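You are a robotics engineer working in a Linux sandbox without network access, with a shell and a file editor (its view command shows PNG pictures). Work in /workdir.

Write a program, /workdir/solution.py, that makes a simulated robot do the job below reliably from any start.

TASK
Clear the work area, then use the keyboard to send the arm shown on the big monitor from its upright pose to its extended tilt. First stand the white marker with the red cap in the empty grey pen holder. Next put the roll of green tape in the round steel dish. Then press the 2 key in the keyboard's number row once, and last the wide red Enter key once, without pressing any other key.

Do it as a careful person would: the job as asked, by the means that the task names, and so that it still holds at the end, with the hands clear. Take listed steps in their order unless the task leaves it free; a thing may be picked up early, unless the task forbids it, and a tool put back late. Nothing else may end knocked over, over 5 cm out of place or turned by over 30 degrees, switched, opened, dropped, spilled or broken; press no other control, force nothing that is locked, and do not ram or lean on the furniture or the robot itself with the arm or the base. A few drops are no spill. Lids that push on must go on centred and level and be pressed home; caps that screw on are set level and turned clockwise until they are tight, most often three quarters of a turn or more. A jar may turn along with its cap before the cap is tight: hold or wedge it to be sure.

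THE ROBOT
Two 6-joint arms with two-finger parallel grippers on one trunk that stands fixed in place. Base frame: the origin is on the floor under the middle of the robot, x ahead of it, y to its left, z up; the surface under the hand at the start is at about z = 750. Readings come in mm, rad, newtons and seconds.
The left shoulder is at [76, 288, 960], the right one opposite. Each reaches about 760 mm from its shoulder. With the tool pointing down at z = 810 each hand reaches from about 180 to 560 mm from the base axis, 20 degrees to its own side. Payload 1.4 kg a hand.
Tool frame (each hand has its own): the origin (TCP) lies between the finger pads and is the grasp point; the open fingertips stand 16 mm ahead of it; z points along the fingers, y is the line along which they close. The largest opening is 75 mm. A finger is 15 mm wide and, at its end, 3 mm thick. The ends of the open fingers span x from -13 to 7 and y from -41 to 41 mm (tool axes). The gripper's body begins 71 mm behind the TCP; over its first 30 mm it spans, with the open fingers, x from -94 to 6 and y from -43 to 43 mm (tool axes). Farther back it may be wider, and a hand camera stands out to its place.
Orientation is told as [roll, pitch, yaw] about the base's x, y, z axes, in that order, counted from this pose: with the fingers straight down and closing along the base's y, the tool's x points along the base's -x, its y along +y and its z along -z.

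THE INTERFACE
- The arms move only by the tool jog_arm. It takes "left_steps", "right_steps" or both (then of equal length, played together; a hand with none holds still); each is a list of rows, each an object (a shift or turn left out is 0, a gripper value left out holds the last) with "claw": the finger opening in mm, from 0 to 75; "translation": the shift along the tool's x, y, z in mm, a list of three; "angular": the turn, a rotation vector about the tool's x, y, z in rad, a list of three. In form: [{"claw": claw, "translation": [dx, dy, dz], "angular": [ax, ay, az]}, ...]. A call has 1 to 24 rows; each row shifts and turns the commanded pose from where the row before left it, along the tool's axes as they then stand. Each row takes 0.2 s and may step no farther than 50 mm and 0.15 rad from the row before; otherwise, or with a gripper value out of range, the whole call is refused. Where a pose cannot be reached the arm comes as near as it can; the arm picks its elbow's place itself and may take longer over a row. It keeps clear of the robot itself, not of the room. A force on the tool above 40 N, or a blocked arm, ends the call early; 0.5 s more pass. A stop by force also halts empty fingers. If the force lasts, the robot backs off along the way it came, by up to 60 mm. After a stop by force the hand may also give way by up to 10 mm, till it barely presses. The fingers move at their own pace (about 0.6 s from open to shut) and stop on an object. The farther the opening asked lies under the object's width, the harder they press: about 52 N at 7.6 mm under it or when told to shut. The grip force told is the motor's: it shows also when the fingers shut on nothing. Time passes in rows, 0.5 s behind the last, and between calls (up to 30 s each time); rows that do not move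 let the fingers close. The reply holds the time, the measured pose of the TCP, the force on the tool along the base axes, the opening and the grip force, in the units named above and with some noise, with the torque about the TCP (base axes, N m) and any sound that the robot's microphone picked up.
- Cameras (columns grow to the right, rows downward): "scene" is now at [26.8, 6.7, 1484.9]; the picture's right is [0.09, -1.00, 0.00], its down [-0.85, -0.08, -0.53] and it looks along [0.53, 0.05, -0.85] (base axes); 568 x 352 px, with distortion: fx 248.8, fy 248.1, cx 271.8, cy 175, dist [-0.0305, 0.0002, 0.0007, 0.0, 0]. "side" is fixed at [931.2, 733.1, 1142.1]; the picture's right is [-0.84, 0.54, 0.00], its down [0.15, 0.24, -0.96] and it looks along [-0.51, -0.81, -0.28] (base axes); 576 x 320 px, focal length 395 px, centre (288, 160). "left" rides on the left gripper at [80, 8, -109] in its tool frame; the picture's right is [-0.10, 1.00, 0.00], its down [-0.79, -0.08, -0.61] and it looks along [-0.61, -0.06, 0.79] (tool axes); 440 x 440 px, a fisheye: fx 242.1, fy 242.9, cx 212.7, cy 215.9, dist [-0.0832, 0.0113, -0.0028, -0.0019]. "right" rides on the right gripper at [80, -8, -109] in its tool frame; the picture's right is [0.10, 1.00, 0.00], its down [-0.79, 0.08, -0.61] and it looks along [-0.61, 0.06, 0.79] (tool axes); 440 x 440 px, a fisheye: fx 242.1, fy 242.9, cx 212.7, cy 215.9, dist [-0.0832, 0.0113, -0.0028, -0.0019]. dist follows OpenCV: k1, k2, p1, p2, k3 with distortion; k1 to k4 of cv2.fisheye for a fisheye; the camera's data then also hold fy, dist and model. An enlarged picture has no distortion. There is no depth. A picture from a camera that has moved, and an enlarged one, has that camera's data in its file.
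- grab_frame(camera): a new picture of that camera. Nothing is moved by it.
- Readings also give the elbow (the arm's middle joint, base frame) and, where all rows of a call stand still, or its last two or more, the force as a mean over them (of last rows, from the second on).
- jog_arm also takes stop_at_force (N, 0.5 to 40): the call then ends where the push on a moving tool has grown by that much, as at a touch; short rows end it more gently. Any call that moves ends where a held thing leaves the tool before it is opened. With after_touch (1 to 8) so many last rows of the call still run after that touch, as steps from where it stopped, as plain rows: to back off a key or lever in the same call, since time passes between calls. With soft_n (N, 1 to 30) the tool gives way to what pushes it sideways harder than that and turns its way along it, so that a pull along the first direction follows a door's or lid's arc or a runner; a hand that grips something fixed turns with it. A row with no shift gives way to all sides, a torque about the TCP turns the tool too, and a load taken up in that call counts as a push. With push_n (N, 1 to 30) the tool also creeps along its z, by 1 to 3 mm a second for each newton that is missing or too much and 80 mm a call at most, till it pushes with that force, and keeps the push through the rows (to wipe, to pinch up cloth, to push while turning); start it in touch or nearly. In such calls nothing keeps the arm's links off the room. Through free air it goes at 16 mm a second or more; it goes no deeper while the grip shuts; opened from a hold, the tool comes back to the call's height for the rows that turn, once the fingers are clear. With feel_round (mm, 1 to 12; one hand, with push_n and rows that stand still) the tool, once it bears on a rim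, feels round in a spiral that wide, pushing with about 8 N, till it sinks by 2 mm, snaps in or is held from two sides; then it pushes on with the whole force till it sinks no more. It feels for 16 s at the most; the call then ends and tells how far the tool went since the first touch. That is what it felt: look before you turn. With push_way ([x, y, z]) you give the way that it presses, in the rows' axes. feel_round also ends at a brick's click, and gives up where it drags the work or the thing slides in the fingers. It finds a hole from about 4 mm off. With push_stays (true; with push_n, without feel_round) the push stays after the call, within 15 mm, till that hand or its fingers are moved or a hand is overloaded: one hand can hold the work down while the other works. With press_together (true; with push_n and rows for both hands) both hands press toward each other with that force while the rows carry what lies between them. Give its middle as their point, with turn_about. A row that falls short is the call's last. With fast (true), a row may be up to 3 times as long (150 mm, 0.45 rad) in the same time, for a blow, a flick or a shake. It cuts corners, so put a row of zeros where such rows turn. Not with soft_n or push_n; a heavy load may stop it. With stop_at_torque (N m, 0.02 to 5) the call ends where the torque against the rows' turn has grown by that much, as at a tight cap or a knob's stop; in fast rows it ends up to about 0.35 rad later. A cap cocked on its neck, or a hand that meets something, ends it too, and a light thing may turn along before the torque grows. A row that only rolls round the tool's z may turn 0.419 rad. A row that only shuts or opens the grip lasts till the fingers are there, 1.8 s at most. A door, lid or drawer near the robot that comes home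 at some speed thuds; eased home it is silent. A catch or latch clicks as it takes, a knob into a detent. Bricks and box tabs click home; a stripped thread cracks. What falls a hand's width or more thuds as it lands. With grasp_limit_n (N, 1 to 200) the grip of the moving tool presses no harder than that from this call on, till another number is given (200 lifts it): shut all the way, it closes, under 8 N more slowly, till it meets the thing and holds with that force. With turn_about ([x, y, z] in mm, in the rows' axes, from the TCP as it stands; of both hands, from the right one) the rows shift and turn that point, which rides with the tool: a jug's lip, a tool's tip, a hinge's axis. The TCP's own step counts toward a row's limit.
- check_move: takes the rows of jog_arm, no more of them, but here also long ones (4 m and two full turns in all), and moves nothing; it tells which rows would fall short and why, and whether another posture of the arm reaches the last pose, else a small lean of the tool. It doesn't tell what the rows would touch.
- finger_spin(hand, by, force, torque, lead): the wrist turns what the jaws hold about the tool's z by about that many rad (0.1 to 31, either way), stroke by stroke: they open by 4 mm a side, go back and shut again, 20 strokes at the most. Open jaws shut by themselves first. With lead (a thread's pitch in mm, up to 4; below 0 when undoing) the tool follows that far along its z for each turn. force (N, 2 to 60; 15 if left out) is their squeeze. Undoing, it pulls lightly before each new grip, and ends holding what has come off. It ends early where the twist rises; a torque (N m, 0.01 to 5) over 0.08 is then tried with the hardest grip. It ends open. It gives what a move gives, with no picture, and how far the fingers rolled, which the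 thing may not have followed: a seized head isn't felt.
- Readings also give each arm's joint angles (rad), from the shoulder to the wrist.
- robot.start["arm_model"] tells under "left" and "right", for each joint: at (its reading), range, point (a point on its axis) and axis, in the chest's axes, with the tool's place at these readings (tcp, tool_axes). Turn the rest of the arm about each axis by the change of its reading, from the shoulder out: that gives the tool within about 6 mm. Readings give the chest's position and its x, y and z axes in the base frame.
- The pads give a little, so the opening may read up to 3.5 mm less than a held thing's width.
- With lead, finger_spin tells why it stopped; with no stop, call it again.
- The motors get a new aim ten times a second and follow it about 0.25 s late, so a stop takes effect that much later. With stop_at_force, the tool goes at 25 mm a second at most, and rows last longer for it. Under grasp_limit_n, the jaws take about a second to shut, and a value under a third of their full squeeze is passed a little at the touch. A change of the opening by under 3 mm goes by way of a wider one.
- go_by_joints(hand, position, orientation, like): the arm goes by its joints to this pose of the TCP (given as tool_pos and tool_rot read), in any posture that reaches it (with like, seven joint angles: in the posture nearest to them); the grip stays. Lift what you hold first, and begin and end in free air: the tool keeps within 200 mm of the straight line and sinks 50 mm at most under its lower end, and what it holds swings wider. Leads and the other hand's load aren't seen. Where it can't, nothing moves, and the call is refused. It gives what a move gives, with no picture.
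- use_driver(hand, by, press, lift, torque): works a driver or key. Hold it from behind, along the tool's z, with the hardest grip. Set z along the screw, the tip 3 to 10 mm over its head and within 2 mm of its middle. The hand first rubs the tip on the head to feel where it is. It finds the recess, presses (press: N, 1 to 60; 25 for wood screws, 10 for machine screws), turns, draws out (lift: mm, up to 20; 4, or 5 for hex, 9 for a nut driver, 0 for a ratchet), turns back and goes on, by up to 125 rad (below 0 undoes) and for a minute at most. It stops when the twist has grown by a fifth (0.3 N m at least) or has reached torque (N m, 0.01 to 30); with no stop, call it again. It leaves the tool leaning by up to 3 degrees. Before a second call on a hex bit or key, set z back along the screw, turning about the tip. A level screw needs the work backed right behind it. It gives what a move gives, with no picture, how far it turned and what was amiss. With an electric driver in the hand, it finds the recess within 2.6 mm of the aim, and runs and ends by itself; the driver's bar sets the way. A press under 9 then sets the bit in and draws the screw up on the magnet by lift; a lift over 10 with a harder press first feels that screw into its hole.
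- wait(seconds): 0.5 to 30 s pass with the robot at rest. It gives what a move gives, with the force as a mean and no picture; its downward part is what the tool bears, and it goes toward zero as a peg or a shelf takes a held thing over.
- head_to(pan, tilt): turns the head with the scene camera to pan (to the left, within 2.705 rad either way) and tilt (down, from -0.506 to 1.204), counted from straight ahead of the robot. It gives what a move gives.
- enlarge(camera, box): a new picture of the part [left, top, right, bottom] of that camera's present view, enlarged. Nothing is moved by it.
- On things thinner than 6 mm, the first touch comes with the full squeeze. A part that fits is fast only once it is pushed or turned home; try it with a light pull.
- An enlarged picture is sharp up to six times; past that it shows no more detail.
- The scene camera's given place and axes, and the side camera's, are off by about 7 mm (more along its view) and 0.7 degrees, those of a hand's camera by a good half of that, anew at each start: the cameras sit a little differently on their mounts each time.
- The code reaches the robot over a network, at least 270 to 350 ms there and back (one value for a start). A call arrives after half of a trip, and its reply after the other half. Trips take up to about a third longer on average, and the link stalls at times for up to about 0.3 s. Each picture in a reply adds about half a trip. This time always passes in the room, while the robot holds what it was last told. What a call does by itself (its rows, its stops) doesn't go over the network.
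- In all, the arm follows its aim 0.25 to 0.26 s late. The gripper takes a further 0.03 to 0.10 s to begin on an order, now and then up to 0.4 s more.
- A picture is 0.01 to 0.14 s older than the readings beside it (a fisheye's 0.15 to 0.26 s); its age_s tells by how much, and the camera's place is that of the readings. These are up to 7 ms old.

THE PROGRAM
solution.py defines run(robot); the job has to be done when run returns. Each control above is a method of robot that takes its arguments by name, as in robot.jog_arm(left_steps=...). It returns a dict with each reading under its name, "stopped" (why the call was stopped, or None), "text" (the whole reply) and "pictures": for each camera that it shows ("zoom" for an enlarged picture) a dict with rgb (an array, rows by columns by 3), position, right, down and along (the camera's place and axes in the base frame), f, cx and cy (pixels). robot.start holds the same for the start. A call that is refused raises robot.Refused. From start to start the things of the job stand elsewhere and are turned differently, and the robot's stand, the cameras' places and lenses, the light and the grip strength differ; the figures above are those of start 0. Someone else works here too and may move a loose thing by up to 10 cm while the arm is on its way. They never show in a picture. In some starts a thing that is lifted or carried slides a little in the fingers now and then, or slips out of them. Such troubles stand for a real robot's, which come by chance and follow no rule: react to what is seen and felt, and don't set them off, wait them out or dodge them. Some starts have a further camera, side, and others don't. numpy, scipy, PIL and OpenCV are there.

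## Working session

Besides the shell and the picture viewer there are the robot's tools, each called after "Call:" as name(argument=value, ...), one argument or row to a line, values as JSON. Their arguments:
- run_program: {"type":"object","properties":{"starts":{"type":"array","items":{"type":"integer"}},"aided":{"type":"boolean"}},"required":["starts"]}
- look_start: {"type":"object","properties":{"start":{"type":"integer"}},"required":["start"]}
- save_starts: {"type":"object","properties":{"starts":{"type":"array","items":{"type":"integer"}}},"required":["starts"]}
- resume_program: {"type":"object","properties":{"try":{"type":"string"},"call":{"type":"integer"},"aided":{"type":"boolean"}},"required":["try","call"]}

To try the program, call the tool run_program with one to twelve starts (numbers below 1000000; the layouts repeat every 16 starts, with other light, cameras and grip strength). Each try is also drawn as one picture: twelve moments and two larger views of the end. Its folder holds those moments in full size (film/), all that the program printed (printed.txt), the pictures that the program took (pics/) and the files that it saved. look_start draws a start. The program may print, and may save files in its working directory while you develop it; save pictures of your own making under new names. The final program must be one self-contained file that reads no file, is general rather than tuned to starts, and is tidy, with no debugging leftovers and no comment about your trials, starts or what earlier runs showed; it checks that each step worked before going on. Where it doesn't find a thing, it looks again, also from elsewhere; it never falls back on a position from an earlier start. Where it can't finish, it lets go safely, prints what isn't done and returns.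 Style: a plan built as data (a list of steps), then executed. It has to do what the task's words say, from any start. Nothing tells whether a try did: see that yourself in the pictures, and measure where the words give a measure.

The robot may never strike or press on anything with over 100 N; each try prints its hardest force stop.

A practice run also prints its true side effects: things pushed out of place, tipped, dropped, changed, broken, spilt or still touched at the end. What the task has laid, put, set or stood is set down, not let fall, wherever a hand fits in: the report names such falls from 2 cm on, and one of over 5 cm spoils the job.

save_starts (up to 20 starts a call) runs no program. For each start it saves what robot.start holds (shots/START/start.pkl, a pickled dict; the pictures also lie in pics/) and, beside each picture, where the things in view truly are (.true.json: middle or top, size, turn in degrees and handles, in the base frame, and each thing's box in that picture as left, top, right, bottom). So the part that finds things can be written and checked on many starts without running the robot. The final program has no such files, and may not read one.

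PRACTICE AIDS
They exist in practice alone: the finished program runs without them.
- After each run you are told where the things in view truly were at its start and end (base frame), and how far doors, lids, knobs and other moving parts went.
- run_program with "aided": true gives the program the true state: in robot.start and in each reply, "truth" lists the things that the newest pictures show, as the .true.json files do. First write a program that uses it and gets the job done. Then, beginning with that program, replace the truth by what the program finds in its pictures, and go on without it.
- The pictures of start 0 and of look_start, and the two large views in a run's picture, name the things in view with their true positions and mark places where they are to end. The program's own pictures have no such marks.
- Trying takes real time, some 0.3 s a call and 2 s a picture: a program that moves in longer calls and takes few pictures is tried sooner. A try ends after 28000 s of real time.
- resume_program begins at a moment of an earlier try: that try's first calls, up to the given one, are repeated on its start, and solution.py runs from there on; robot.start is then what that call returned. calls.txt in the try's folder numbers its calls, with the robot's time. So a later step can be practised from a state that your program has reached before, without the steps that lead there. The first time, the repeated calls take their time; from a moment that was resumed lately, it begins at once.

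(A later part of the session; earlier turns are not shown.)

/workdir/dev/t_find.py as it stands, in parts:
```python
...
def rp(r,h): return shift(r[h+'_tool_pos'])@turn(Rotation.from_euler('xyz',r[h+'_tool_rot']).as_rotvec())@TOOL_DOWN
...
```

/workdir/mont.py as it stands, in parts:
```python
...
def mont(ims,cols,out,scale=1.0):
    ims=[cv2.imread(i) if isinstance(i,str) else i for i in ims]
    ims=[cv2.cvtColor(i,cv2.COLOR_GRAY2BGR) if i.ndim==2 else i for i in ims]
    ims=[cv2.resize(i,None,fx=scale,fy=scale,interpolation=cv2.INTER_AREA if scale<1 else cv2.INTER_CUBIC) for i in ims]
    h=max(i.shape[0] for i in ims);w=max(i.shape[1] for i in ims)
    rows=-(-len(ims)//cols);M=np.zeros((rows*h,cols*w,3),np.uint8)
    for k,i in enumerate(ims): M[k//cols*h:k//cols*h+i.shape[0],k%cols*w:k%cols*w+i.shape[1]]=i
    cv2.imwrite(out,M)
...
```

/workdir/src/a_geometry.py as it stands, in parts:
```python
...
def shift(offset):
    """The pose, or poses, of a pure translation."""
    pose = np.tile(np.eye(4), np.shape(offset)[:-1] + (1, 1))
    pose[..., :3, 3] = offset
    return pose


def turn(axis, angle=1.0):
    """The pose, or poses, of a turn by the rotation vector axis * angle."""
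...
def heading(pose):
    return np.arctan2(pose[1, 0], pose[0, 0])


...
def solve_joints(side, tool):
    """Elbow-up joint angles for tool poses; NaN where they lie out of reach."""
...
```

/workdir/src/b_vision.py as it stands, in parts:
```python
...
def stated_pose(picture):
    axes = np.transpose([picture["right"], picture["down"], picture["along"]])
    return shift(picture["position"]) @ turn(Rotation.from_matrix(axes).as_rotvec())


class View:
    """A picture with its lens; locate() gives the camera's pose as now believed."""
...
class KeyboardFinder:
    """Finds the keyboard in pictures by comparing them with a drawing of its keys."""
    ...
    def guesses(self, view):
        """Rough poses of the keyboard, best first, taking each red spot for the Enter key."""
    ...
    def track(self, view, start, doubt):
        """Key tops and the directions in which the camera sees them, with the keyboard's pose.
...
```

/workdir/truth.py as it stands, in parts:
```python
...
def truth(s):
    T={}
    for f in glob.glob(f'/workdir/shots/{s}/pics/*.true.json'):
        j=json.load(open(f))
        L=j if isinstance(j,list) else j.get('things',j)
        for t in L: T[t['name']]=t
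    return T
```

```bash
cd /workdir && cat dev/base.py dev/t_find.py truth.py mont.py; cat solution.py
```

```text
import cv2, numpy as np
from scipy.spatial.transform import Rotation as Rot
np.set_printoptions(precision=2,suppress=True,linewidth=170)
DOWN=np.diag([-1.,1.,-1.])
def unit(v): v=np.asarray(v,float); return v/np.linalg.norm(v,axis=-1,keepdims=True)
def turn(v): return cv2.Rodrigues(np.asarray(v,float))[0]
def rotvec(R): return Rot.from_matrix(R).as_rotvec()
def pose(R=np.eye(3),p=(0,0,0)):
    T=np.eye(4);T[:3,:3]=R;T[:3,3]=p;return T
def inv(T): return pose(T[:3,:3].T,-T[:3,:3].T@T[:3,3])
def apply(T,P): return np.asarray(P,float)@T[:3,:3].T+T[:3,3]
def read_pose(r,h): return pose(Rot.from_euler('xyz',r[h+'_tool_rot']).as_matrix()@DOWN,r[h+'_tool_pos'])
BASE={'left':np.array([60,300,960.]),'right':np.array([60,-300,960.])}
LO=np.array([-2.5,-1.536,0.45,-1.536,-1.536,-2.059]);HI=np.array([2.5,2.059,3.054,1.536,1.536,2.059])
def canon(h,q):
    q=np.array(q,float)[[0,1,3,4,5,6]];q[4]-=np.pi/2
    if h=='left': q[[0,4,5]]*=-1
    return q
OFF=[(0,0,0),(20,0,0),(0,0,264),(-60,0,245),(0,0,74),(0,0,35.3)]
AX=np.array([(0,0,1),(0,1,0),(0,1,0),(0,1,0),(1,0,0),(0,0,1.)])
def fk(h,q,frames=False):
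    T=pose(p=BASE[h]);F=[]
    for o,a,x in zip(OFF,AX,q):
        T=T@pose(turn(a*x),o);F.append(T)
    T=T@pose(p=(44,0,131))
    return (T,F) if frames else T
def ik(h,T):
    R=T[:3,:3];W=apply(T,(-44,0,-166.3))-BASE[h]
    q0=np.arctan2(W[1],W[0]);R0=turn((0,0,q0));z=R0.T@R[:,2]
    q4=-np.arcsin(np.clip(z[1],-1,1));ph=np.arctan2(z[0],z[2])%(2*np.pi)
    r=np.hypot(W[0],W[1])-20-74*np.sin(ph);u=W[2]-74*np.cos(ph)
    a,b=264,np.hypot(60,245);c=(r*r+u*u-a*a-b*b)/(2*a*b)
    if abs(c)>1: return None
    e=np.arccos(c);q1=np.arctan2(r,u)-np.arctan2(b*np.sin(e),a+b*c);q2=e+np.arctan2(60,245)
    M=(R0@turn((0,ph,0))@turn((q4,0,0))).T@R
    return np.array([q0,q1,q2,ph-q1-q2,q4,np.arctan2(M[1,0],M[0,0])])
def okq(q,m=0.05): return q is not None and (q>LO+m).all() and (q<HI-m).all()
class Cam:
    def __init__(s,p):
        s.rgb=p['rgb'];s.T=pose(Rot.from_matrix(np.array([p['right'],p['down'],p['along']]).T).as_matrix(),p['position'])
        s.f=np.array([p['f'],p.get('fy',p['f'])]);s.c=np.array([p['cx'],p['cy']])-0.5;s.model=p.get('model');s.dist=p.get('dist')
    def proj(s,P,T=None):
        X=apply(inv(s.T if T is None else T),P)
        if s.model=='fisheye':
            r=np.hypot(X[...,0],X[...,1])+1e-9;t=np.arctan2(r,X[...,2]);k=s.dist;t2=t*t
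            xy=X[...,:2]*(t*(1+t2*(k[0]+t2*(k[1]+t2*(k[2]+t2*k[3]))))/r)[...,None]
            xy[t>1.3]=9
        else:
            xy=X[...,:2]/np.maximum(X[...,2:],1)
            if s.model=='radial':
                k=s.dist;x,y=xy[...,0],xy[...,1];r2=x*x+y*y;g=1+r2*(k[0]+r2*(k[1]+r2*k[4]))
                xy=np.stack([x*g+2*k[2]*x*y+k[3]*(r2+2*x*x),y*g+k[2]*(r2+2*y*y)+2*k[3]*x*y],-1)
        return xy*s.f+s.c
    def rays(s,uv):
        uv=np.asarray(uv,float);xy=((uv-s.c)/s.f).reshape(-1,1,2)
        if s.model=='fisheye': xy=cv2.fisheye.undistortPoints(xy,np.eye(3),np.array(s.dist,float))
        elif s.model=='radial': xy=cv2.undistortPoints(xy,np.eye(3),np.array(s.dist,float))
        xy=xy.reshape(uv.shape)
        return unit(np.concatenate([xy,np.ones_like(xy[...,:1])],-1))@s.T[:3,:3].T
    def at(s,uv,z):
        d=s.rays(uv);o=s.T[:3,3];return o+d*((z-o[2])/d[...,2:])
    def sample(s,P,T=None,img=None):
        uv=s.proj(P,T).astype(np.float32)
        return cv2.remap(s.rgb if img is None else img,uv[...,0],uv[...,1],cv2.INTER_LINEAR)
class Arm:
    def __init__(s,robot,h):
        s.robot=robot;s.h=h;s.r=robot.start
        T=read_pose(s.r,h);T[2,3]=max(T[2,3],900)
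        s.r=robot.go_by_joints(hand=h,position=T[:3,3].tolist(),orientation=s.r[h+'_tool_rot'],like=s.r[h+'_joint angles']);s.cmd=T
    def follow(s,Ts,claw=None,**kw):
        rows=[]
        for T in Ts:
            D=inv(s.cmd)@T;s.cmd=T
            rows.append({'translation':D[:3,3].tolist(),'angular':rotvec(D[:3,:3]).tolist(),**({} if claw is None else {'claw':claw})})
        for i in range(0,len(rows),24):
            s.r=s.robot.jog_arm(**{s.h+'_steps':rows[i:i+24]},**kw)
            if s.r['stopped']: print('STOP',s.r['stopped']);s.cmd=read_pose(s.r,s.h);break
        return s.r
    def jpath(s,q1):
        q0=ik(s.h,s.cmd);n=2
        while True:
            Ts=[fk(s.h,q0+(q1-q0)*t) for t in np.linspace(0,1,n+1)]
            D=[inv(a)@b for a,b in zip(Ts,Ts[1:])]
            if all(np.linalg.norm(d[:3,3])<40 and np.linalg.norm(rotvec(d[:3,:3]))<0.14 for d in D): return Ts[1:]
            n+=1
    def goq(s,q,claw=None): return s.follow(s.jpath(q),claw)
    def line(s,T,step=20,claw=None,**kw):
        D=inv(s.cmd)@T;w=rotvec(D[:3,:3]);n=int(max(np.linalg.norm(D[:3,3])/step,np.linalg.norm(w)/0.12))+1
        return s.follow([s.cmd@pose(turn(w*t),D[:3,3]*t) for t in np.linspace(0,1,n+1)[1:]],claw,**kw)
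HAND=np.array([(x,y,z) for x in(-94,6) for y in(-70,70) for z in(-71,-101)]+[(0,41,16),(0,-41,16),(95,0,-109),(-130,0,-170)],float)
import sys,pickle,time
sys.path.insert(0,'/workdir')
exec(open('/workdir/src/a_geometry.py').read()+open('/workdir/src/b_vision.py').read())
from truth import truth
from mont import mont
np.set_printoptions(precision=1,suppress=True,linewidth=170)
def rp(r,h): return shift(r[h+'_tool_pos'])@turn(Rotation.from_euler('xyz',r[h+'_tool_rot']).as_rotvec())@TOOL_DOWN
def overlay(v,thing,T,pad=1.3):
    c=v.pixels(T[:3,3]);r=thing.size*v.scale(T[:3,3])*pad;k=100/r
    M=np.array([[k,0,100-k*c[0]],[0,k,100-k*c[1]]]);im=cv2.warpAffine((v.rgb*(.6+.4*v.clear[...,None])).astype(np.uint8)[:,:,::-1].copy(),M,(200,200))
    for p in v.pixels(carry(T,thing.borders(carry(inverse(T),v.eye))[:,0])): cv2.circle(im,tuple(((p-c)*k+100).round().astype(int).tolist()),0,(255,0,0),-1)
    return im
SPH=unit(grid([-1,0,1],[-1,0,1],[-1,0,1]))
if __name__=='__main__':
  ims=[]
  for s in range(int(sys.argv[1]),int(sys.argv[2])):
    d=pickle.load(open(f'/workdir/shots/{s}/start.pkl','rb'));Tr=truth(s);o=[]
    for cam in('right','left','scene'):
        p=d['pictures'][cam];v=View(p,cam,lambda:stated_pose(p))
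        for h in SIDES:
            L=link_poses(h,solve_joints(h,rp(d,h)))
            for n,(i,b) in body_parts(h,75).items():
                if not(n=='camera' and h==cam): v.hide(carry(L[i],(b[:,None,:3]+b[:,None,3:]*SPH).reshape(-1,3)))
        for th,n in((MARKER,'marker pen'),(HOLDER,'pen holder'),(TAPE,'insulating tape'),(DISH,'steel parts dish')):
            t=Tr[n];T=shift([*t['centre'][:2],t['foot_top_z'][0]+th.height])@turn(Z,np.radians(t['yaw']))
            if cam=='scene':
                sp=find_spots(v,th.colour,DESK_Z+th.height+th.spot[2],th.rings,(0,0),950,8);e=[norm(x-carry(T,th.spot)) for x in sp]
                vis=trace_borders(v,th,T,4)[4]
                if vis>.7: o.append(f"S-{n[:3]}#{np.argmin(e) if e and min(e)<35 else 'X'}")
                continue
            if trace_borders(v,th,T,4)[4]<.7 or norm(T[:3,3]-v.eye)>450: continue
            t0=time.time();F=find_resting(v,th,T[:3,3],120,t['foot_top_z'][0]);dt=time.time()-t0
            m=fit_outline(v,th,T if F is None else F,T if F is None else F,np.array([20,20,12,0,0,.3]))
            o.append(f"{cam[0]}-{n[:3]} {m[1]:.2f} "+('NONE' if F is None else str((F-T)[:3,3].round().astype(int))))
            im=overlay(v,th,m[0]);cv2.putText(im,f'{s} {m[1]:.2f}'+(' NONE' if F is None else ''),(2,12),0,.45,(0,0,255));ims.append(im)
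    print(s,'; '.join(o))
  mont(ims,9,'/workdir/pics/m.png')
import json,glob,pickle
def truth(s):
    T={}
    for f in glob.glob(f'/workdir/shots/{s}/pics/*.true.json'):
        j=json.load(open(f))
        L=j if isinstance(j,list) else j.get('things',j)
        for t in L: T[t['name']]=t
    return T
import sys,cv2,numpy as np
def mont(ims,cols,out,scale=1.0):
    ims=[cv2.imread(i) if isinstance(i,str) else i for i in ims]
    ims=[cv2.cvtColor(i,cv2.COLOR_GRAY2BGR) if i.ndim==2 else i for i in ims]
    ims=[cv2.resize(i,None,fx=scale,fy=scale,interpolation=cv2.INTER_AREA if scale<1 else cv2.INTER_CUBIC) for i in ims]
    h=max(i.shape[0] for i in ims);w=max(i.shape[1] for i in ims)
    rows=-(-len(ims)//cols);M=np.zeros((rows*h,cols*w,3),np.uint8)
    for k,i in enumerate(ims): M[k//cols*h:k//cols*h+i.shape[0],k%cols*w:k%cols*w+i.shape[1]]=i
    cv2.imwrite(out,M)
if __name__=='__main__': mont(sys.argv[3:],int(sys.argv[1]),'/workdir/pics/m.png',float(sys.argv[2]))
import sys,pickle; sys.path.insert(0,'/workdir/dev')
from base import *
def run(robot):
    log=[];rng=np.random.default_rng(1)
    arms={h:Arm(robot,h) for h in BASE}
    park={h:ik(h,pose(turn((0,0,s))@DOWN,(200,520*s,1000))) for h,s in(('left',1),('right',-1))}
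    for h,a in arms.items():
        T=a.cmd.copy();T[2,3]=max(T[2,3],980);a.line(T);a.goq(park[h],75)
    robot.head_to(pan=0,tilt=1.2);log.append(('shelf',None,robot.grab_frame(camera='scene')['pictures']['scene']))
    robot.head_to(pan=0,tilt=0.7);c=Cam(robot.grab_frame(camera='scene')['pictures']['scene'])
    def zoom(tag,P,w,r=None,c=c,name='scene'):
        uv=c.proj(np.array(P,float));log.append((tag,r,robot.enlarge(camera=name,box=[uv[0]-w,uv[1]-w*.62,uv[0]+w,uv[1]+w*.62])['pictures']['zoom']))
    a=arms['left'];M=np.array([420,120,1080.]);d=unit(M-c.T[:3,3])
    for ax,sg in((1,1),(0,1)):
        best=None
        for t in np.arange(0,6.28,.1):
            z=turn(d*t)@unit(np.cross(d,(0,0,1)))
            R=np.array([np.cross(d*sg,z),d*sg,z] if ax else [d*sg,np.cross(z,d*sg),z]).T
            q=ik('left',pose(R,M-R@(-10,0,-70)))
            if okq(q,.1) and (best is None or np.abs(q[3:]).max()<np.abs(best[3:]).max()): best=q
        print(best)
        for claw in((0,) if ax else (0,75)):
            a.goq(best,claw);r=robot.wait(seconds=1);zoom(f'hand{ax}',M,115,r)
    a.goq(park['left'],0)
    zoom('mon',(1080,-20,1080),105)
    side=Cam(robot.start['pictures']['side'])
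    for key in((521.5,346,791),(483.5,130,787)):
        yaw=np.arctan2(key[1]-300,key[0]-60);R=turn((0,0,yaw))@turn((0,-.24,0))@DOWN
        at=lambda h:pose(R,np.array(key)+(0,0,h)-R@(3,0,16))
        a.goq(ik('left',at(70)));a.line(at(10),10)
        for h in(8,6,4,2,0,-2,-4,-6,-8,-10,-4,2,10,40):
            r=a.line(at(h));print(h,apply(read_pose(r,'left'),(3,0,16))-key,r['left_contact_force'],[l for l in r['text'].split('\n') if 'sound' in l.lower()])
            if h in(10,2,0,-2,-4,-6,-10):
                g=robot.enlarge(camera='left',box=[160,130,270,240]);log.append(('tip',r,g['pictures']['zoom']));print('    ',[(t['name'],t['now']) for t in g['truth'] if abs(t.get('now',0))>0])
        a.line(at(100));a.goq(park['left'],0)
        zoom('mon',(1080,-20,1080),105)
    robot.wait(seconds=5);zoom('mon',(1080,-20,1080),105)
    pickle.dump(log,open('log.pkl','wb'))
```

View /workdir/start0/pics/000_scene.png

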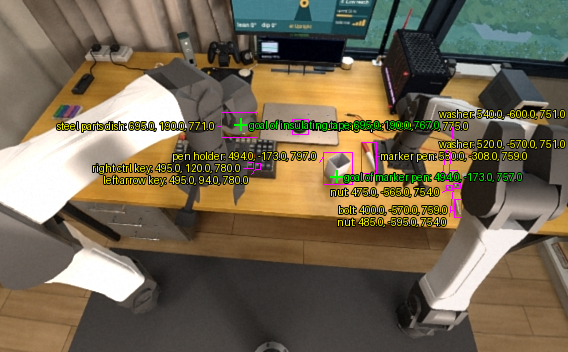

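View /workdir/start0/pics/000_side.png

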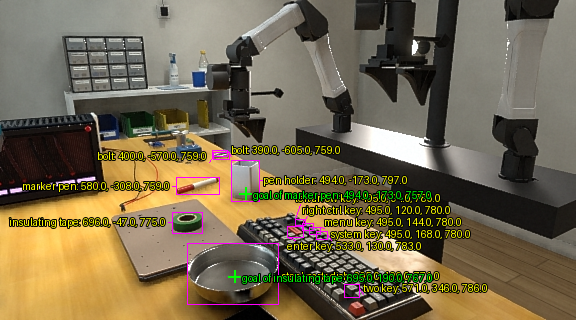

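```bash
cd /workdir && nproc && free -g && python -c "
from truth import truth
T=truth(1)
for k,t in T.items():
    if not k.startswith('key') or k=='keyboard': print(k,{a:b for a,b in t.items() if a not in('name','box')})
" | cut -c1-260 | head -50; cat dev/fit2.py dev/kb.py | head -120
```

```text
2
               total        used        free      shared  buff/cache   available
Mem:               3           0           3           0           0           3
Swap:              0           0           0
marker pen {'centre': [461.0, -404.0, 759.0], 'size': [135.0, 20.0, 18.0], 'yaw': -37.0, 'tilt': 0, 'foot_top_z': [750.0, 768.0]}
pen holder {'centre': [357.0, -206.0, 797.0], 'size': [60.0, 50.0, 94.0], 'yaw': 172.0, 'tilt': 0, 'foot_top_z': [750.0, 844.0]}
insulating tape {'centre': [646.0, -47.0, 775.0], 'size': [62.0, 62.0, 19.0], 'yaw': -90.0, 'tilt': 0, 'foot_top_z': [766.0, 785.0]}
steel parts dish {'centre': [645.0, 190.0, 771.0], 'size': [150.0, 146.0, 42.0], 'yaw': -90.0, 'tilt': 0, 'foot_top_z': [750.0, 792.0]}
two key {'centre': [521.0, 346.0, 786.0], 'handles': [[520.0, 346.0, 791.0]], 'moves': 'slides', 'axis': [0.07, 0.0, -1.0], 'now': -0.0, 'shut_open': [0.0, 4.0]}
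enter key {'centre': [483.0, 130.0, 783.0], 'handles': [[482.0, 130.0, 787.0]], 'moves': 'slides', 'axis': [0.07, 0.0, -1.0], 'now': -0.0, 'shut_open': [0.0, 4.0]}
space key {'centre': [445.0, 263.0, 781.0], 'handles': [[444.0, 263.0, 785.0]], 'moves': 'slides', 'axis': [0.07, 0.0, -1.0], 'now': -0.0, 'shut_open': [0.0, 4.0]}
alt key {'centre': [445.0, 334.0, 780.0], 'handles': [[444.0, 334.0, 785.0]], 'moves': 'slides', 'axis': [0.07, 0.0, -1.0], 'now': -0.0, 'shut_open': [0.0, 4.0]}
letter c key {'centre': [464.0, 303.0, 781.0], 'handles': [[463.0, 303.0, 786.0]], 'moves': 'slides', 'axis': [0.07, 0.0, -1.0], 'now': -0.0, 'shut_open': [0.0, 4.0]}
letter v key {'centre': [464.0, 284.0, 781.0], 'handles': [[463.0, 284.0, 786.0]], 'moves': 'slides', 'axis': [0.07, 0.0, -1.0], 'now': -0.0, 'shut_open': [0.0, 4.0]}
letter x key {'centre': [464.0, 322.0, 781.0], 'handles': [[463.0, 322.0, 786.0]], 'moves': 'slides', 'axis': [0.07, 0.0, -1.0], 'now': -0.0, 'shut_open': [0.0, 4.0]}
letter b key {'centre': [464.0, 265.0, 781.0], 'handles': [[463.0, 265.0, 786.0]], 'moves': 'slides', 'axis': [0.07, 0.0, -1.0], 'now': -0.0, 'shut_open': [0.0, 4.0]}
function key {'centre': [445.0, 358.0, 780.0], 'handles': [[444.0, 358.0, 785.0]], 'moves': 'slides', 'axis': [0.07, 0.0, -1.0], 'now': -0.0, 'shut_open': [0.0, 4.0]}
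letter z key {'centre': [464.0, 341.0, 781.0], 'handles': [[463.0, 341.0, 786.0]], 'moves': 'slides', 'axis': [0.07, 0.0, -1.0], 'now': -0.0, 'shut_open': [0.0, 4.0]}
letter n key {'centre': [464.0, 246.0, 781.0], 'handles': [[463.0, 246.0, 786.0]], 'moves': 'slides', 'axis': [0.07, 0.0, -1.0], 'now': -0.0, 'shut_open': [0.0, 4.0]}
letter f key {'centre': [483.0, 294.0, 783.0], 'handles': [[482.0, 294.0, 787.0]], 'moves': 'slides', 'axis': [0.07, 0.0, -1.0], 'now': -0.0, 'shut_open': [0.0, 4.0]}
from fit import *
def fk2(h,q,dl):
    T=pose(p=BASE[h])
    for o,a,x,l in zip(OFF,AX,q,dl): T=T@pose(turn(a*x),np.array(o)*(1+l))
    return T@pose(p=(44,0,131))
for (s,h),L in out.items():
    prev=None
    for d in L:
        d['dir']=np.sign(d['q']-prev) if prev is not None else np.zeros(6);prev=d['q'];d['g']=grav(h,d['q'])
    L=[d for d in L if d['n']>=30]
    def res(x,use,prior=True):
        o=[]
        for d in L:
            dq=x[6:12]*.03+x[12:18]*np.tanh(d['g']/.05)*.002*use[0]+x[18:24]*d['g']*np.array([1,1,1,5,5,5])*.001*use[0]+x[24:30]*d['dir']*.002*use[0]
            B=pose(p=BASE[h])@pose(turn(x[30:33]*.005*use[1]),x[33:36]*3*use[1])@pose(p=-BASE[h])
            Tt=B@fk2(h,d['q']+dq,x[36:42]*.01*use[2])@inv(fk(h,d['q']))@d['C']@pose(turn(x[:3]*.007),x[3:6]*3)
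            X=inv(d['C'])@d['R'];D=inv(Tt@X)@d['T']@X;o.append(np.r_[D[:3,3]/.7,np.degrees(rotvec(D[:3,:3]))/.15])
        return np.r_[np.ravel(o),x] if prior else np.array(o)
    x=least_squares(res,np.zeros(42),args=([0,0,0],),loss='soft_l1').x;r=res(x,[0,0,0],False);bad=np.abs(r).max(1)>8
    print(s,h,[(d['n'],round(d['e']*1e3,1),k.round(0).tolist()) for d,b,k in zip(L,bad,r) if b]);L=[d for d,b in zip(L,bad) if not b]
    for use in([0,0,0],[1,0,0],[1,1,1]):
        x=least_squares(res,np.zeros(42),args=(use,)).x;r=res(x,use,False)
        print('   rms',(np.sqrt((r**2).mean(0))*([.7]*3+[.15]*3)),(x[3:6]*3).round(1),np.degrees(x[6:12]*.03).round(1),*([np.degrees(x[30:33]*.005),(x[33:36]*3).round(1),x[38:41]] if use[1] else []))
from base import *
from scipy.optimize import least_squares
PITCH=19.0
def key_z(y): return np.interp(y,[-76,-57,-38,-19,0,25],[785,785.7,787,789,791,793])
ROWS=[(24.7,[(1,'r','Esc'),(1,'',''),*[(1,'l',f'F{i}') for i in range(1,5)],(.5,'',''),*[(1,'d',f'F{i}') for i in range(5,9)],(.5,'',''),*[(1,'l',f'F{i}') for i in range(9,13)],(.25,'',''),(1,'d','Prt'),(1,'d','Scr'),(1,'d','Pause')]),
 (0,[*[(1,'l',c) for c in ' 1234567890  '],(2,'d','Back'),(.25,'',''),(1,'d','Ins'),(1,'d','Home'),(1,'d','PgUp')]),
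 (-19,[(1.5,'d','Tab'),*[(1,'l',c) for c in 'QWERTYUIOP  '],(1.5,'d',' '),(.25,'',''),(1,'d','Del'),(1,'d','End'),(1,'d','PgDn')]),
 (-38,[(1.75,'d','Caps'),*[(1,'l',c) for c in 'ASDFGHJKL  '],(2.25,'r','Enter')]),
 (-57,[(2.25,'d','Shift'),*[(1,'l',c) for c in 'ZXCVBNM   '],(2.75,'d','Shift'),(1.25,'',''),(1,'d','Up')]),
 (-76,[*[(1.25,'d',c) for c in('Ctrl','Fn','Alt')],(6.25,'l',' '),*[(1.25,'d',c) for c in('Alt','Sys','Menu','Ctrl')],(.25,'',''),*[(1,'d',c) for c in('Left','Down','Right')]])]
def keys():
    for y,row in ROWS:
        x=-2.5
        for w,col,t in row:
            if col: yield (x+w/2)*PITCH,y,w*PITCH,col,t
            x+=w
X0,X1,Y0,Y1=-70,320,-100,50
def glyph(t,w,h,S):
    g=np.zeros((200,700),np.uint8);cv2.putText(g,t,(20,130),cv2.FONT_HERSHEY_SIMPLEX,4,255,17,cv2.LINE_AA)
    x,y,a,b=cv2.boundingRect(g);k=min(w/a,h/b)*S
    return cv2.resize(g[y:y+b,x:x+a],(2*round(a*k/2),2*round(b*k/2)),interpolation=cv2.INTER_AREA)/255.
def draw(S=8):
    im=np.full(((Y1-Y0)*S,(X1-X0)*S,3),25.,np.float32)
    C={'l':(160,150,135),'d':(75,75,80),'r':(235,75,55)}
    def box(x,y,w,h): return np.s_[round((Y1-y-h/2)*S):round((Y1-y+h/2)*S),round((x-w/2-X0)*S):round((x+w/2-X0)*S)]
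    for x,y,w,col,t in keys():
        im[box(x,y,w-2,17)]=np.array(C[col])*.5;im[box(x,y,w-6.6,13)]=C[col]
        if t.strip():
            g=glyph(t,*((8.2,8.2) if len(t)==1 else (w*.53,7)),S)[...,None];r,c=round((Y1-y)*S)-g.shape[0]//2,round((x-X0)*S)-g.shape[1]//2
            v=im[r:r+g.shape[0],c:c+g.shape[1]];v+=g*((200 if col=='d' else 40)-v)
    return im
BIG=draw()
def feat(im,S):
    im=im.astype(np.float32);g=im.mean(2)+0.3*(im[...,0]-im[...,1]);g=cv2.GaussianBlur(g,(0,0),.6*S)
    return g-cv2.GaussianBlur(g,(0,0),6*S)
TM={S:feat(cv2.resize(BIG,None,fx=S/8,fy=S/8,interpolation=cv2.INTER_AREA),S) for S in(1,2)}
LET=[(x,y) for x,y,w,c,t in keys() if (len(t)==1 and t!=' ') or t in('Enter','Back','Tab','Caps','Shift','Alt','Fn','Ctrl','Up','Ins','Del') or (t[0]=='F' and len(t)==2)]
def rect(c,K,T,S,m):
    x,y=np.meshgrid(X0-m+(np.arange((X1-X0+2*m)*S)+.5)/S,Y1+m-(np.arange((Y1-Y0+2*m)*S)+.5)/S)
    return c.sample(apply(K,np.stack([x,y,key_z(y)],-1)),T)
def match(c,K,T,S,m,hw,hh,thr):
    F=feat(rect(c,K,T,S,m),S);out=[]
    for x,y in LET:
        r,k=round((Y1-y-hh)*S),round((x-hw-X0)*S);h,w=round(2*hh*S),round(2*hw*S)
        s=cv2.matchTemplate(F[r:r+h+2*m*S,k:k+w+2*m*S],TM[S][r:r+h,k:k+w],cv2.TM_CCOEFF_NORMED)
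        _,v,_,(j,i)=cv2.minMaxLoc(s)
        if v<thr or min(i,j)==0 or max(i,j)==2*m*S: continue
        dj=.5*(s[i,j-1]-s[i,j+1])/(s[i,j-1]+s[i,j+1]-2*v-1e-9);di=.5*(s[i-1,j]-s[i+1,j])/(s[i-1,j]+s[i+1,j]-2*v-1e-9)
        a,b=x+(j+dj)/S-m,y-(i+di)/S+m
        out.append((x,y,key_z(y),a,b,key_z(b),v))
    out=np.array(out).reshape(-1,7)
    return out[:,:3],unit(apply(inv(T)@K,out[:,3:6])),out[:,6]
def track(c,K,T=None):
    T0=c.T if T is None else T;T=T0;x=np.zeros(6)
    def mk(x): return T0@pose(turn(x[:3]),x[3:])
    for n,(S,m,hw,hh,thr) in enumerate([(1,40,22,15,.45),(1,8,15,12,.45),(2,3,6,6,.55),(2,2,6,6,.6)]):
        P,D,v=match(c,K,T,S,m,hw,hh,thr)
        if len(P)<8: return None
        if n==0:
            M=inv(K)@T;d=D@M[:3,:3].T;Q=M[:3,3]+d*((P[:,2]-M[2,3])/d[:,2])[:,None]
            A,inl=cv2.estimateAffine2D(P[:,:2].copy(),Q[:,:2].copy(),ransacReprojThreshold=3);inl=inl.ravel()>0;P,D=P[inl],D[inl]
        def res(x): return np.r_[(unit(apply(inv(mk(x))@K,P))-D).ravel()/0.002,x[:3]/.1,x[3:]/15]
        x=least_squares(res,x,loss='soft_l1',x_scale=[.01]*3+[1]*3).x;T=mk(x)
    e=np.linalg.norm(unit(apply(inv(T)@K,P))-D,axis=1)
    return T,len(P),np.median(e),np.median(v),P,D
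def kframe(two,ent):
    a=np.arctan2(*(ent-two)[1::-1])+np.arctan2(38,216.1);a=round(a/(np.pi/4))*np.pi/4;return pose(turn((0,0,a)),(*two[:2],0))
```

```bash
cd /workdir && python -c "
import pickle,cv2,numpy as np
from mont import mont
L=pickle.load(open('runs/004_start1/log.pkl','rb'))
print([t for t,_,_ in L])
ims=[p['rgb'][:,:,::-1].copy() for t,r,p in L if t=='mon'][:3]+[p['rgb'][:,:,::-1].copy() for t,r,p in L if t=='shelf']
mont(ims,2,'pics/m.png')
ims=[p['rgb'][:,:,::-1].copy() for t,r,p in L if t=='tip']
mont([ims[0],ims[3],cv2.imread('start0/pics/000_right.png')],3,'pics/m2.png')
"
```

```text
['shelf', 'hand1', 'hand0', 'hand0', 'mon', 'tip', 'tip', 'tip', 'tip', 'tip', 'tip', 'tip', 'tip', 'tip', 'mon', 'tip', 'tip', 'tip', 'tip', 'tip', 'tip', 'tip', 'tip', 'tip', 'mon', 'mon']
```

View /workdir/pics/m.png

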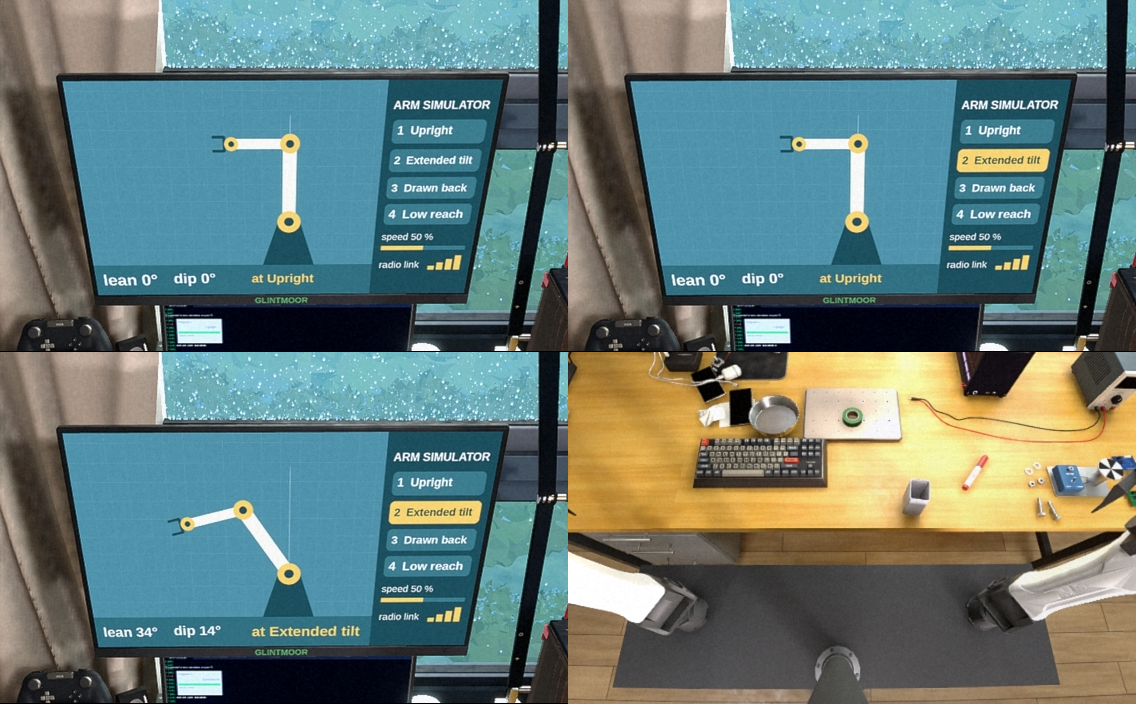

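View /workdir/pics/m2.png

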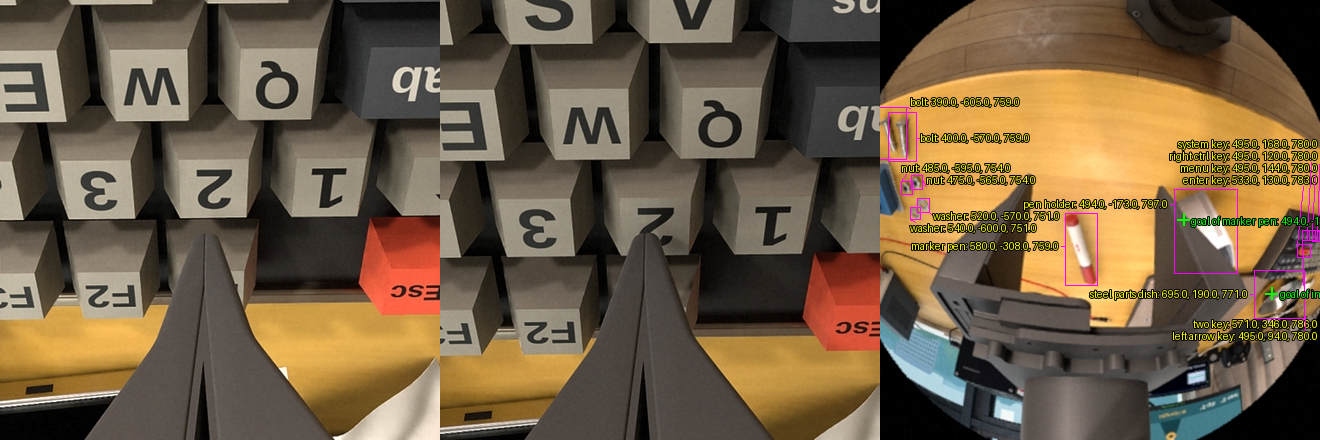

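```bash
cd /workdir && cat > dev/t_kb.py <<'E'
from t_find import *
kf=KeyboardFinder()
for s in (1,6,7,10,12):
    two,ent,L=pickle.load(open(f'/workdir/runs/003_start{s}/log.pkl','rb'))
    two=np.array(two);ent=np.array(ent)
    a=np.arctan2(*(ent-two)[1::-1])+np.arctan2(38,216.1);a=round(a/(np.pi/4))*np.pi/4;K=shift([*two[:2],0])@turn(Z,a)
    o=[]
    for h,r,p in L:
        v=View(p,h,lambda:stated_pose(p))
        if h=='head':
            t=time.time();g=kf.guesses(v);o.append(f"H{'z' if v.dist is None else ''}{[((x-K)[:2,3].round().tolist(),round(np.degrees(heading(x)-a))%360) for x in g]}")
            if not g: continue
            f=kf.track(v,g[0],20)
        else: f=kf.track(v,K,40)
        o.append(f"{h[0]}{'z' if v.dist is None else ''}{0 if f is None else len(f[0])}")
    print(s,' '.join(o))
print({k:v for k,v in r.items() if k not in('pictures','truth','text')}, {k:v for k,v in p.items() if k!='rgb'})
q=np.array(r['right_joint angles'])[[0,1,3,4,5,6]];q[4]-=np.pi/2
print((q-solve_joints('right',rp(r,'right')))*1000)
E
cd dev && python t_kb.py
```

```text
1 Hz[([0.0, 7.0], 0), ([169.0, 217.0], 330)] hz68 l67 l46 l49 l56 l60 l60 l64 l63 l65 l62 l54 l53 l65 l54 r60 r55 r47 r68 r0 r64 r54 r48 r59 r64 r63 r63 r68 r61
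6 Hz[([5.0, -2.0], 0), ([6.0, 262.0], 324)] hz68 l31 l60 l55 l41 l61 l62 l51 l58 l65 l34 l53 l44 l51 l59 r49 r57 r65 r68 r60 r64 r61 r66 r51 r67 r67 r64 r40 r65
7 Hz[([-1.0, -9.0], 0), ([165.0, 204.0], 330)] hz68 l67 l47 l46 l55 l59 l47 l60 l65 l62 l39 l45 l66 l43 l62 r63 r65 r45 r56 r44 r57 r58 r64 r58 r61 r51 r42 r65 r65
10 Hz[([-2.0, 4.0], 0), ([263.0, 47.0], 333)] hz68 l50 l64 l51 l65 l52 l52 l51 l40 l53 l53 l50 l63 l49 l58 r63 r57 r64 r66 r67 r56 r59 r53 r59 r63 r63 r55 r60 r67
12 Hz[([-1.0, -4.0], 0), ([156.0, 219.0], 333)] hz68 l67 l54 l48 l59 l65 l52 l60 l65 l57 l48 l59 l55 l50 l48 r54 r42 r42 r59 r55 r53 r52 r39 r52 r50 r61 r55 r55 r61
{'stopped': None, 'clock': 153.0, 'left_tool_pos': [200.8, 520.7, 998.9], 'left_tool_rot': [-0.005, 0.002, 0.991], 'left_contact_force': [0.5, 2.0, -0.8], 'left_mean force': [1.36, 1.46, 0.4], 'left_ft_torque': [0.04, -0.03, -0.06], 'left_grip_width': 0.0, 'left_grasp_force': 44.5, 'left_joint angles': [-1.004, 0.133, 0.0, 1.607, 1.403, 1.566, -0.012], 'left_elbow': [90.0, 346.0, 1222.0], 'right_tool_pos': [423.8, 226.6, 937.8], 'right_tool_rot': [0.775, -0.242, -0.421], 'right_contact_force': [4.1, 7.4, -0.1], 'right_mean force': [4.66, 6.45, 0.67], 'right_ft_torque': [-0.05, 0.03, -0.02], 'right_grip_width': 0.0, 'right_grasp_force': 44.2, 'right_joint angles': [0.899, 0.883, 0.0, 0.976, 0.476, 1.562, 1.223], 'right_elbow': [199.1, -123.8, 1127.1], 'chest position': [0.0, 0.1, 960.0], 'chest axes': [[1.0, 0.0, 0.0], [0.0, 1.0, 0.0], [0.0, 0.0, 1.0]], 'head pan, tilt': [-0.002, 0.901], 'cmd': array([[ -0.9,   0.1,   0.4, 425.4],
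       [  0.4,   0.7,   0.6, 225.3],
       [ -0.2,   0.7,  -0.7, 948.4],
       [  0. ,   0. ,   0. ,   1. ]])} {'position': array([304.6, 190.3, 989.1]), 'right': array([0. , 0.8, 0.7]), 'down': array([ 0.4, -0.6,  0.7]), 'along': array([ 0.9,  0.3, -0.4]), 'f': 242.1, 'cx': 212.7, 'cy': 215.9, 'fy': 242.9, 'dist': array([-0.1,  0. , -0. , -0. ]), 'model': 'fisheye', 'age_s': 0.203}
[-0.6 -1.1  0.2 -1.4 -1.4 -1.6]
```

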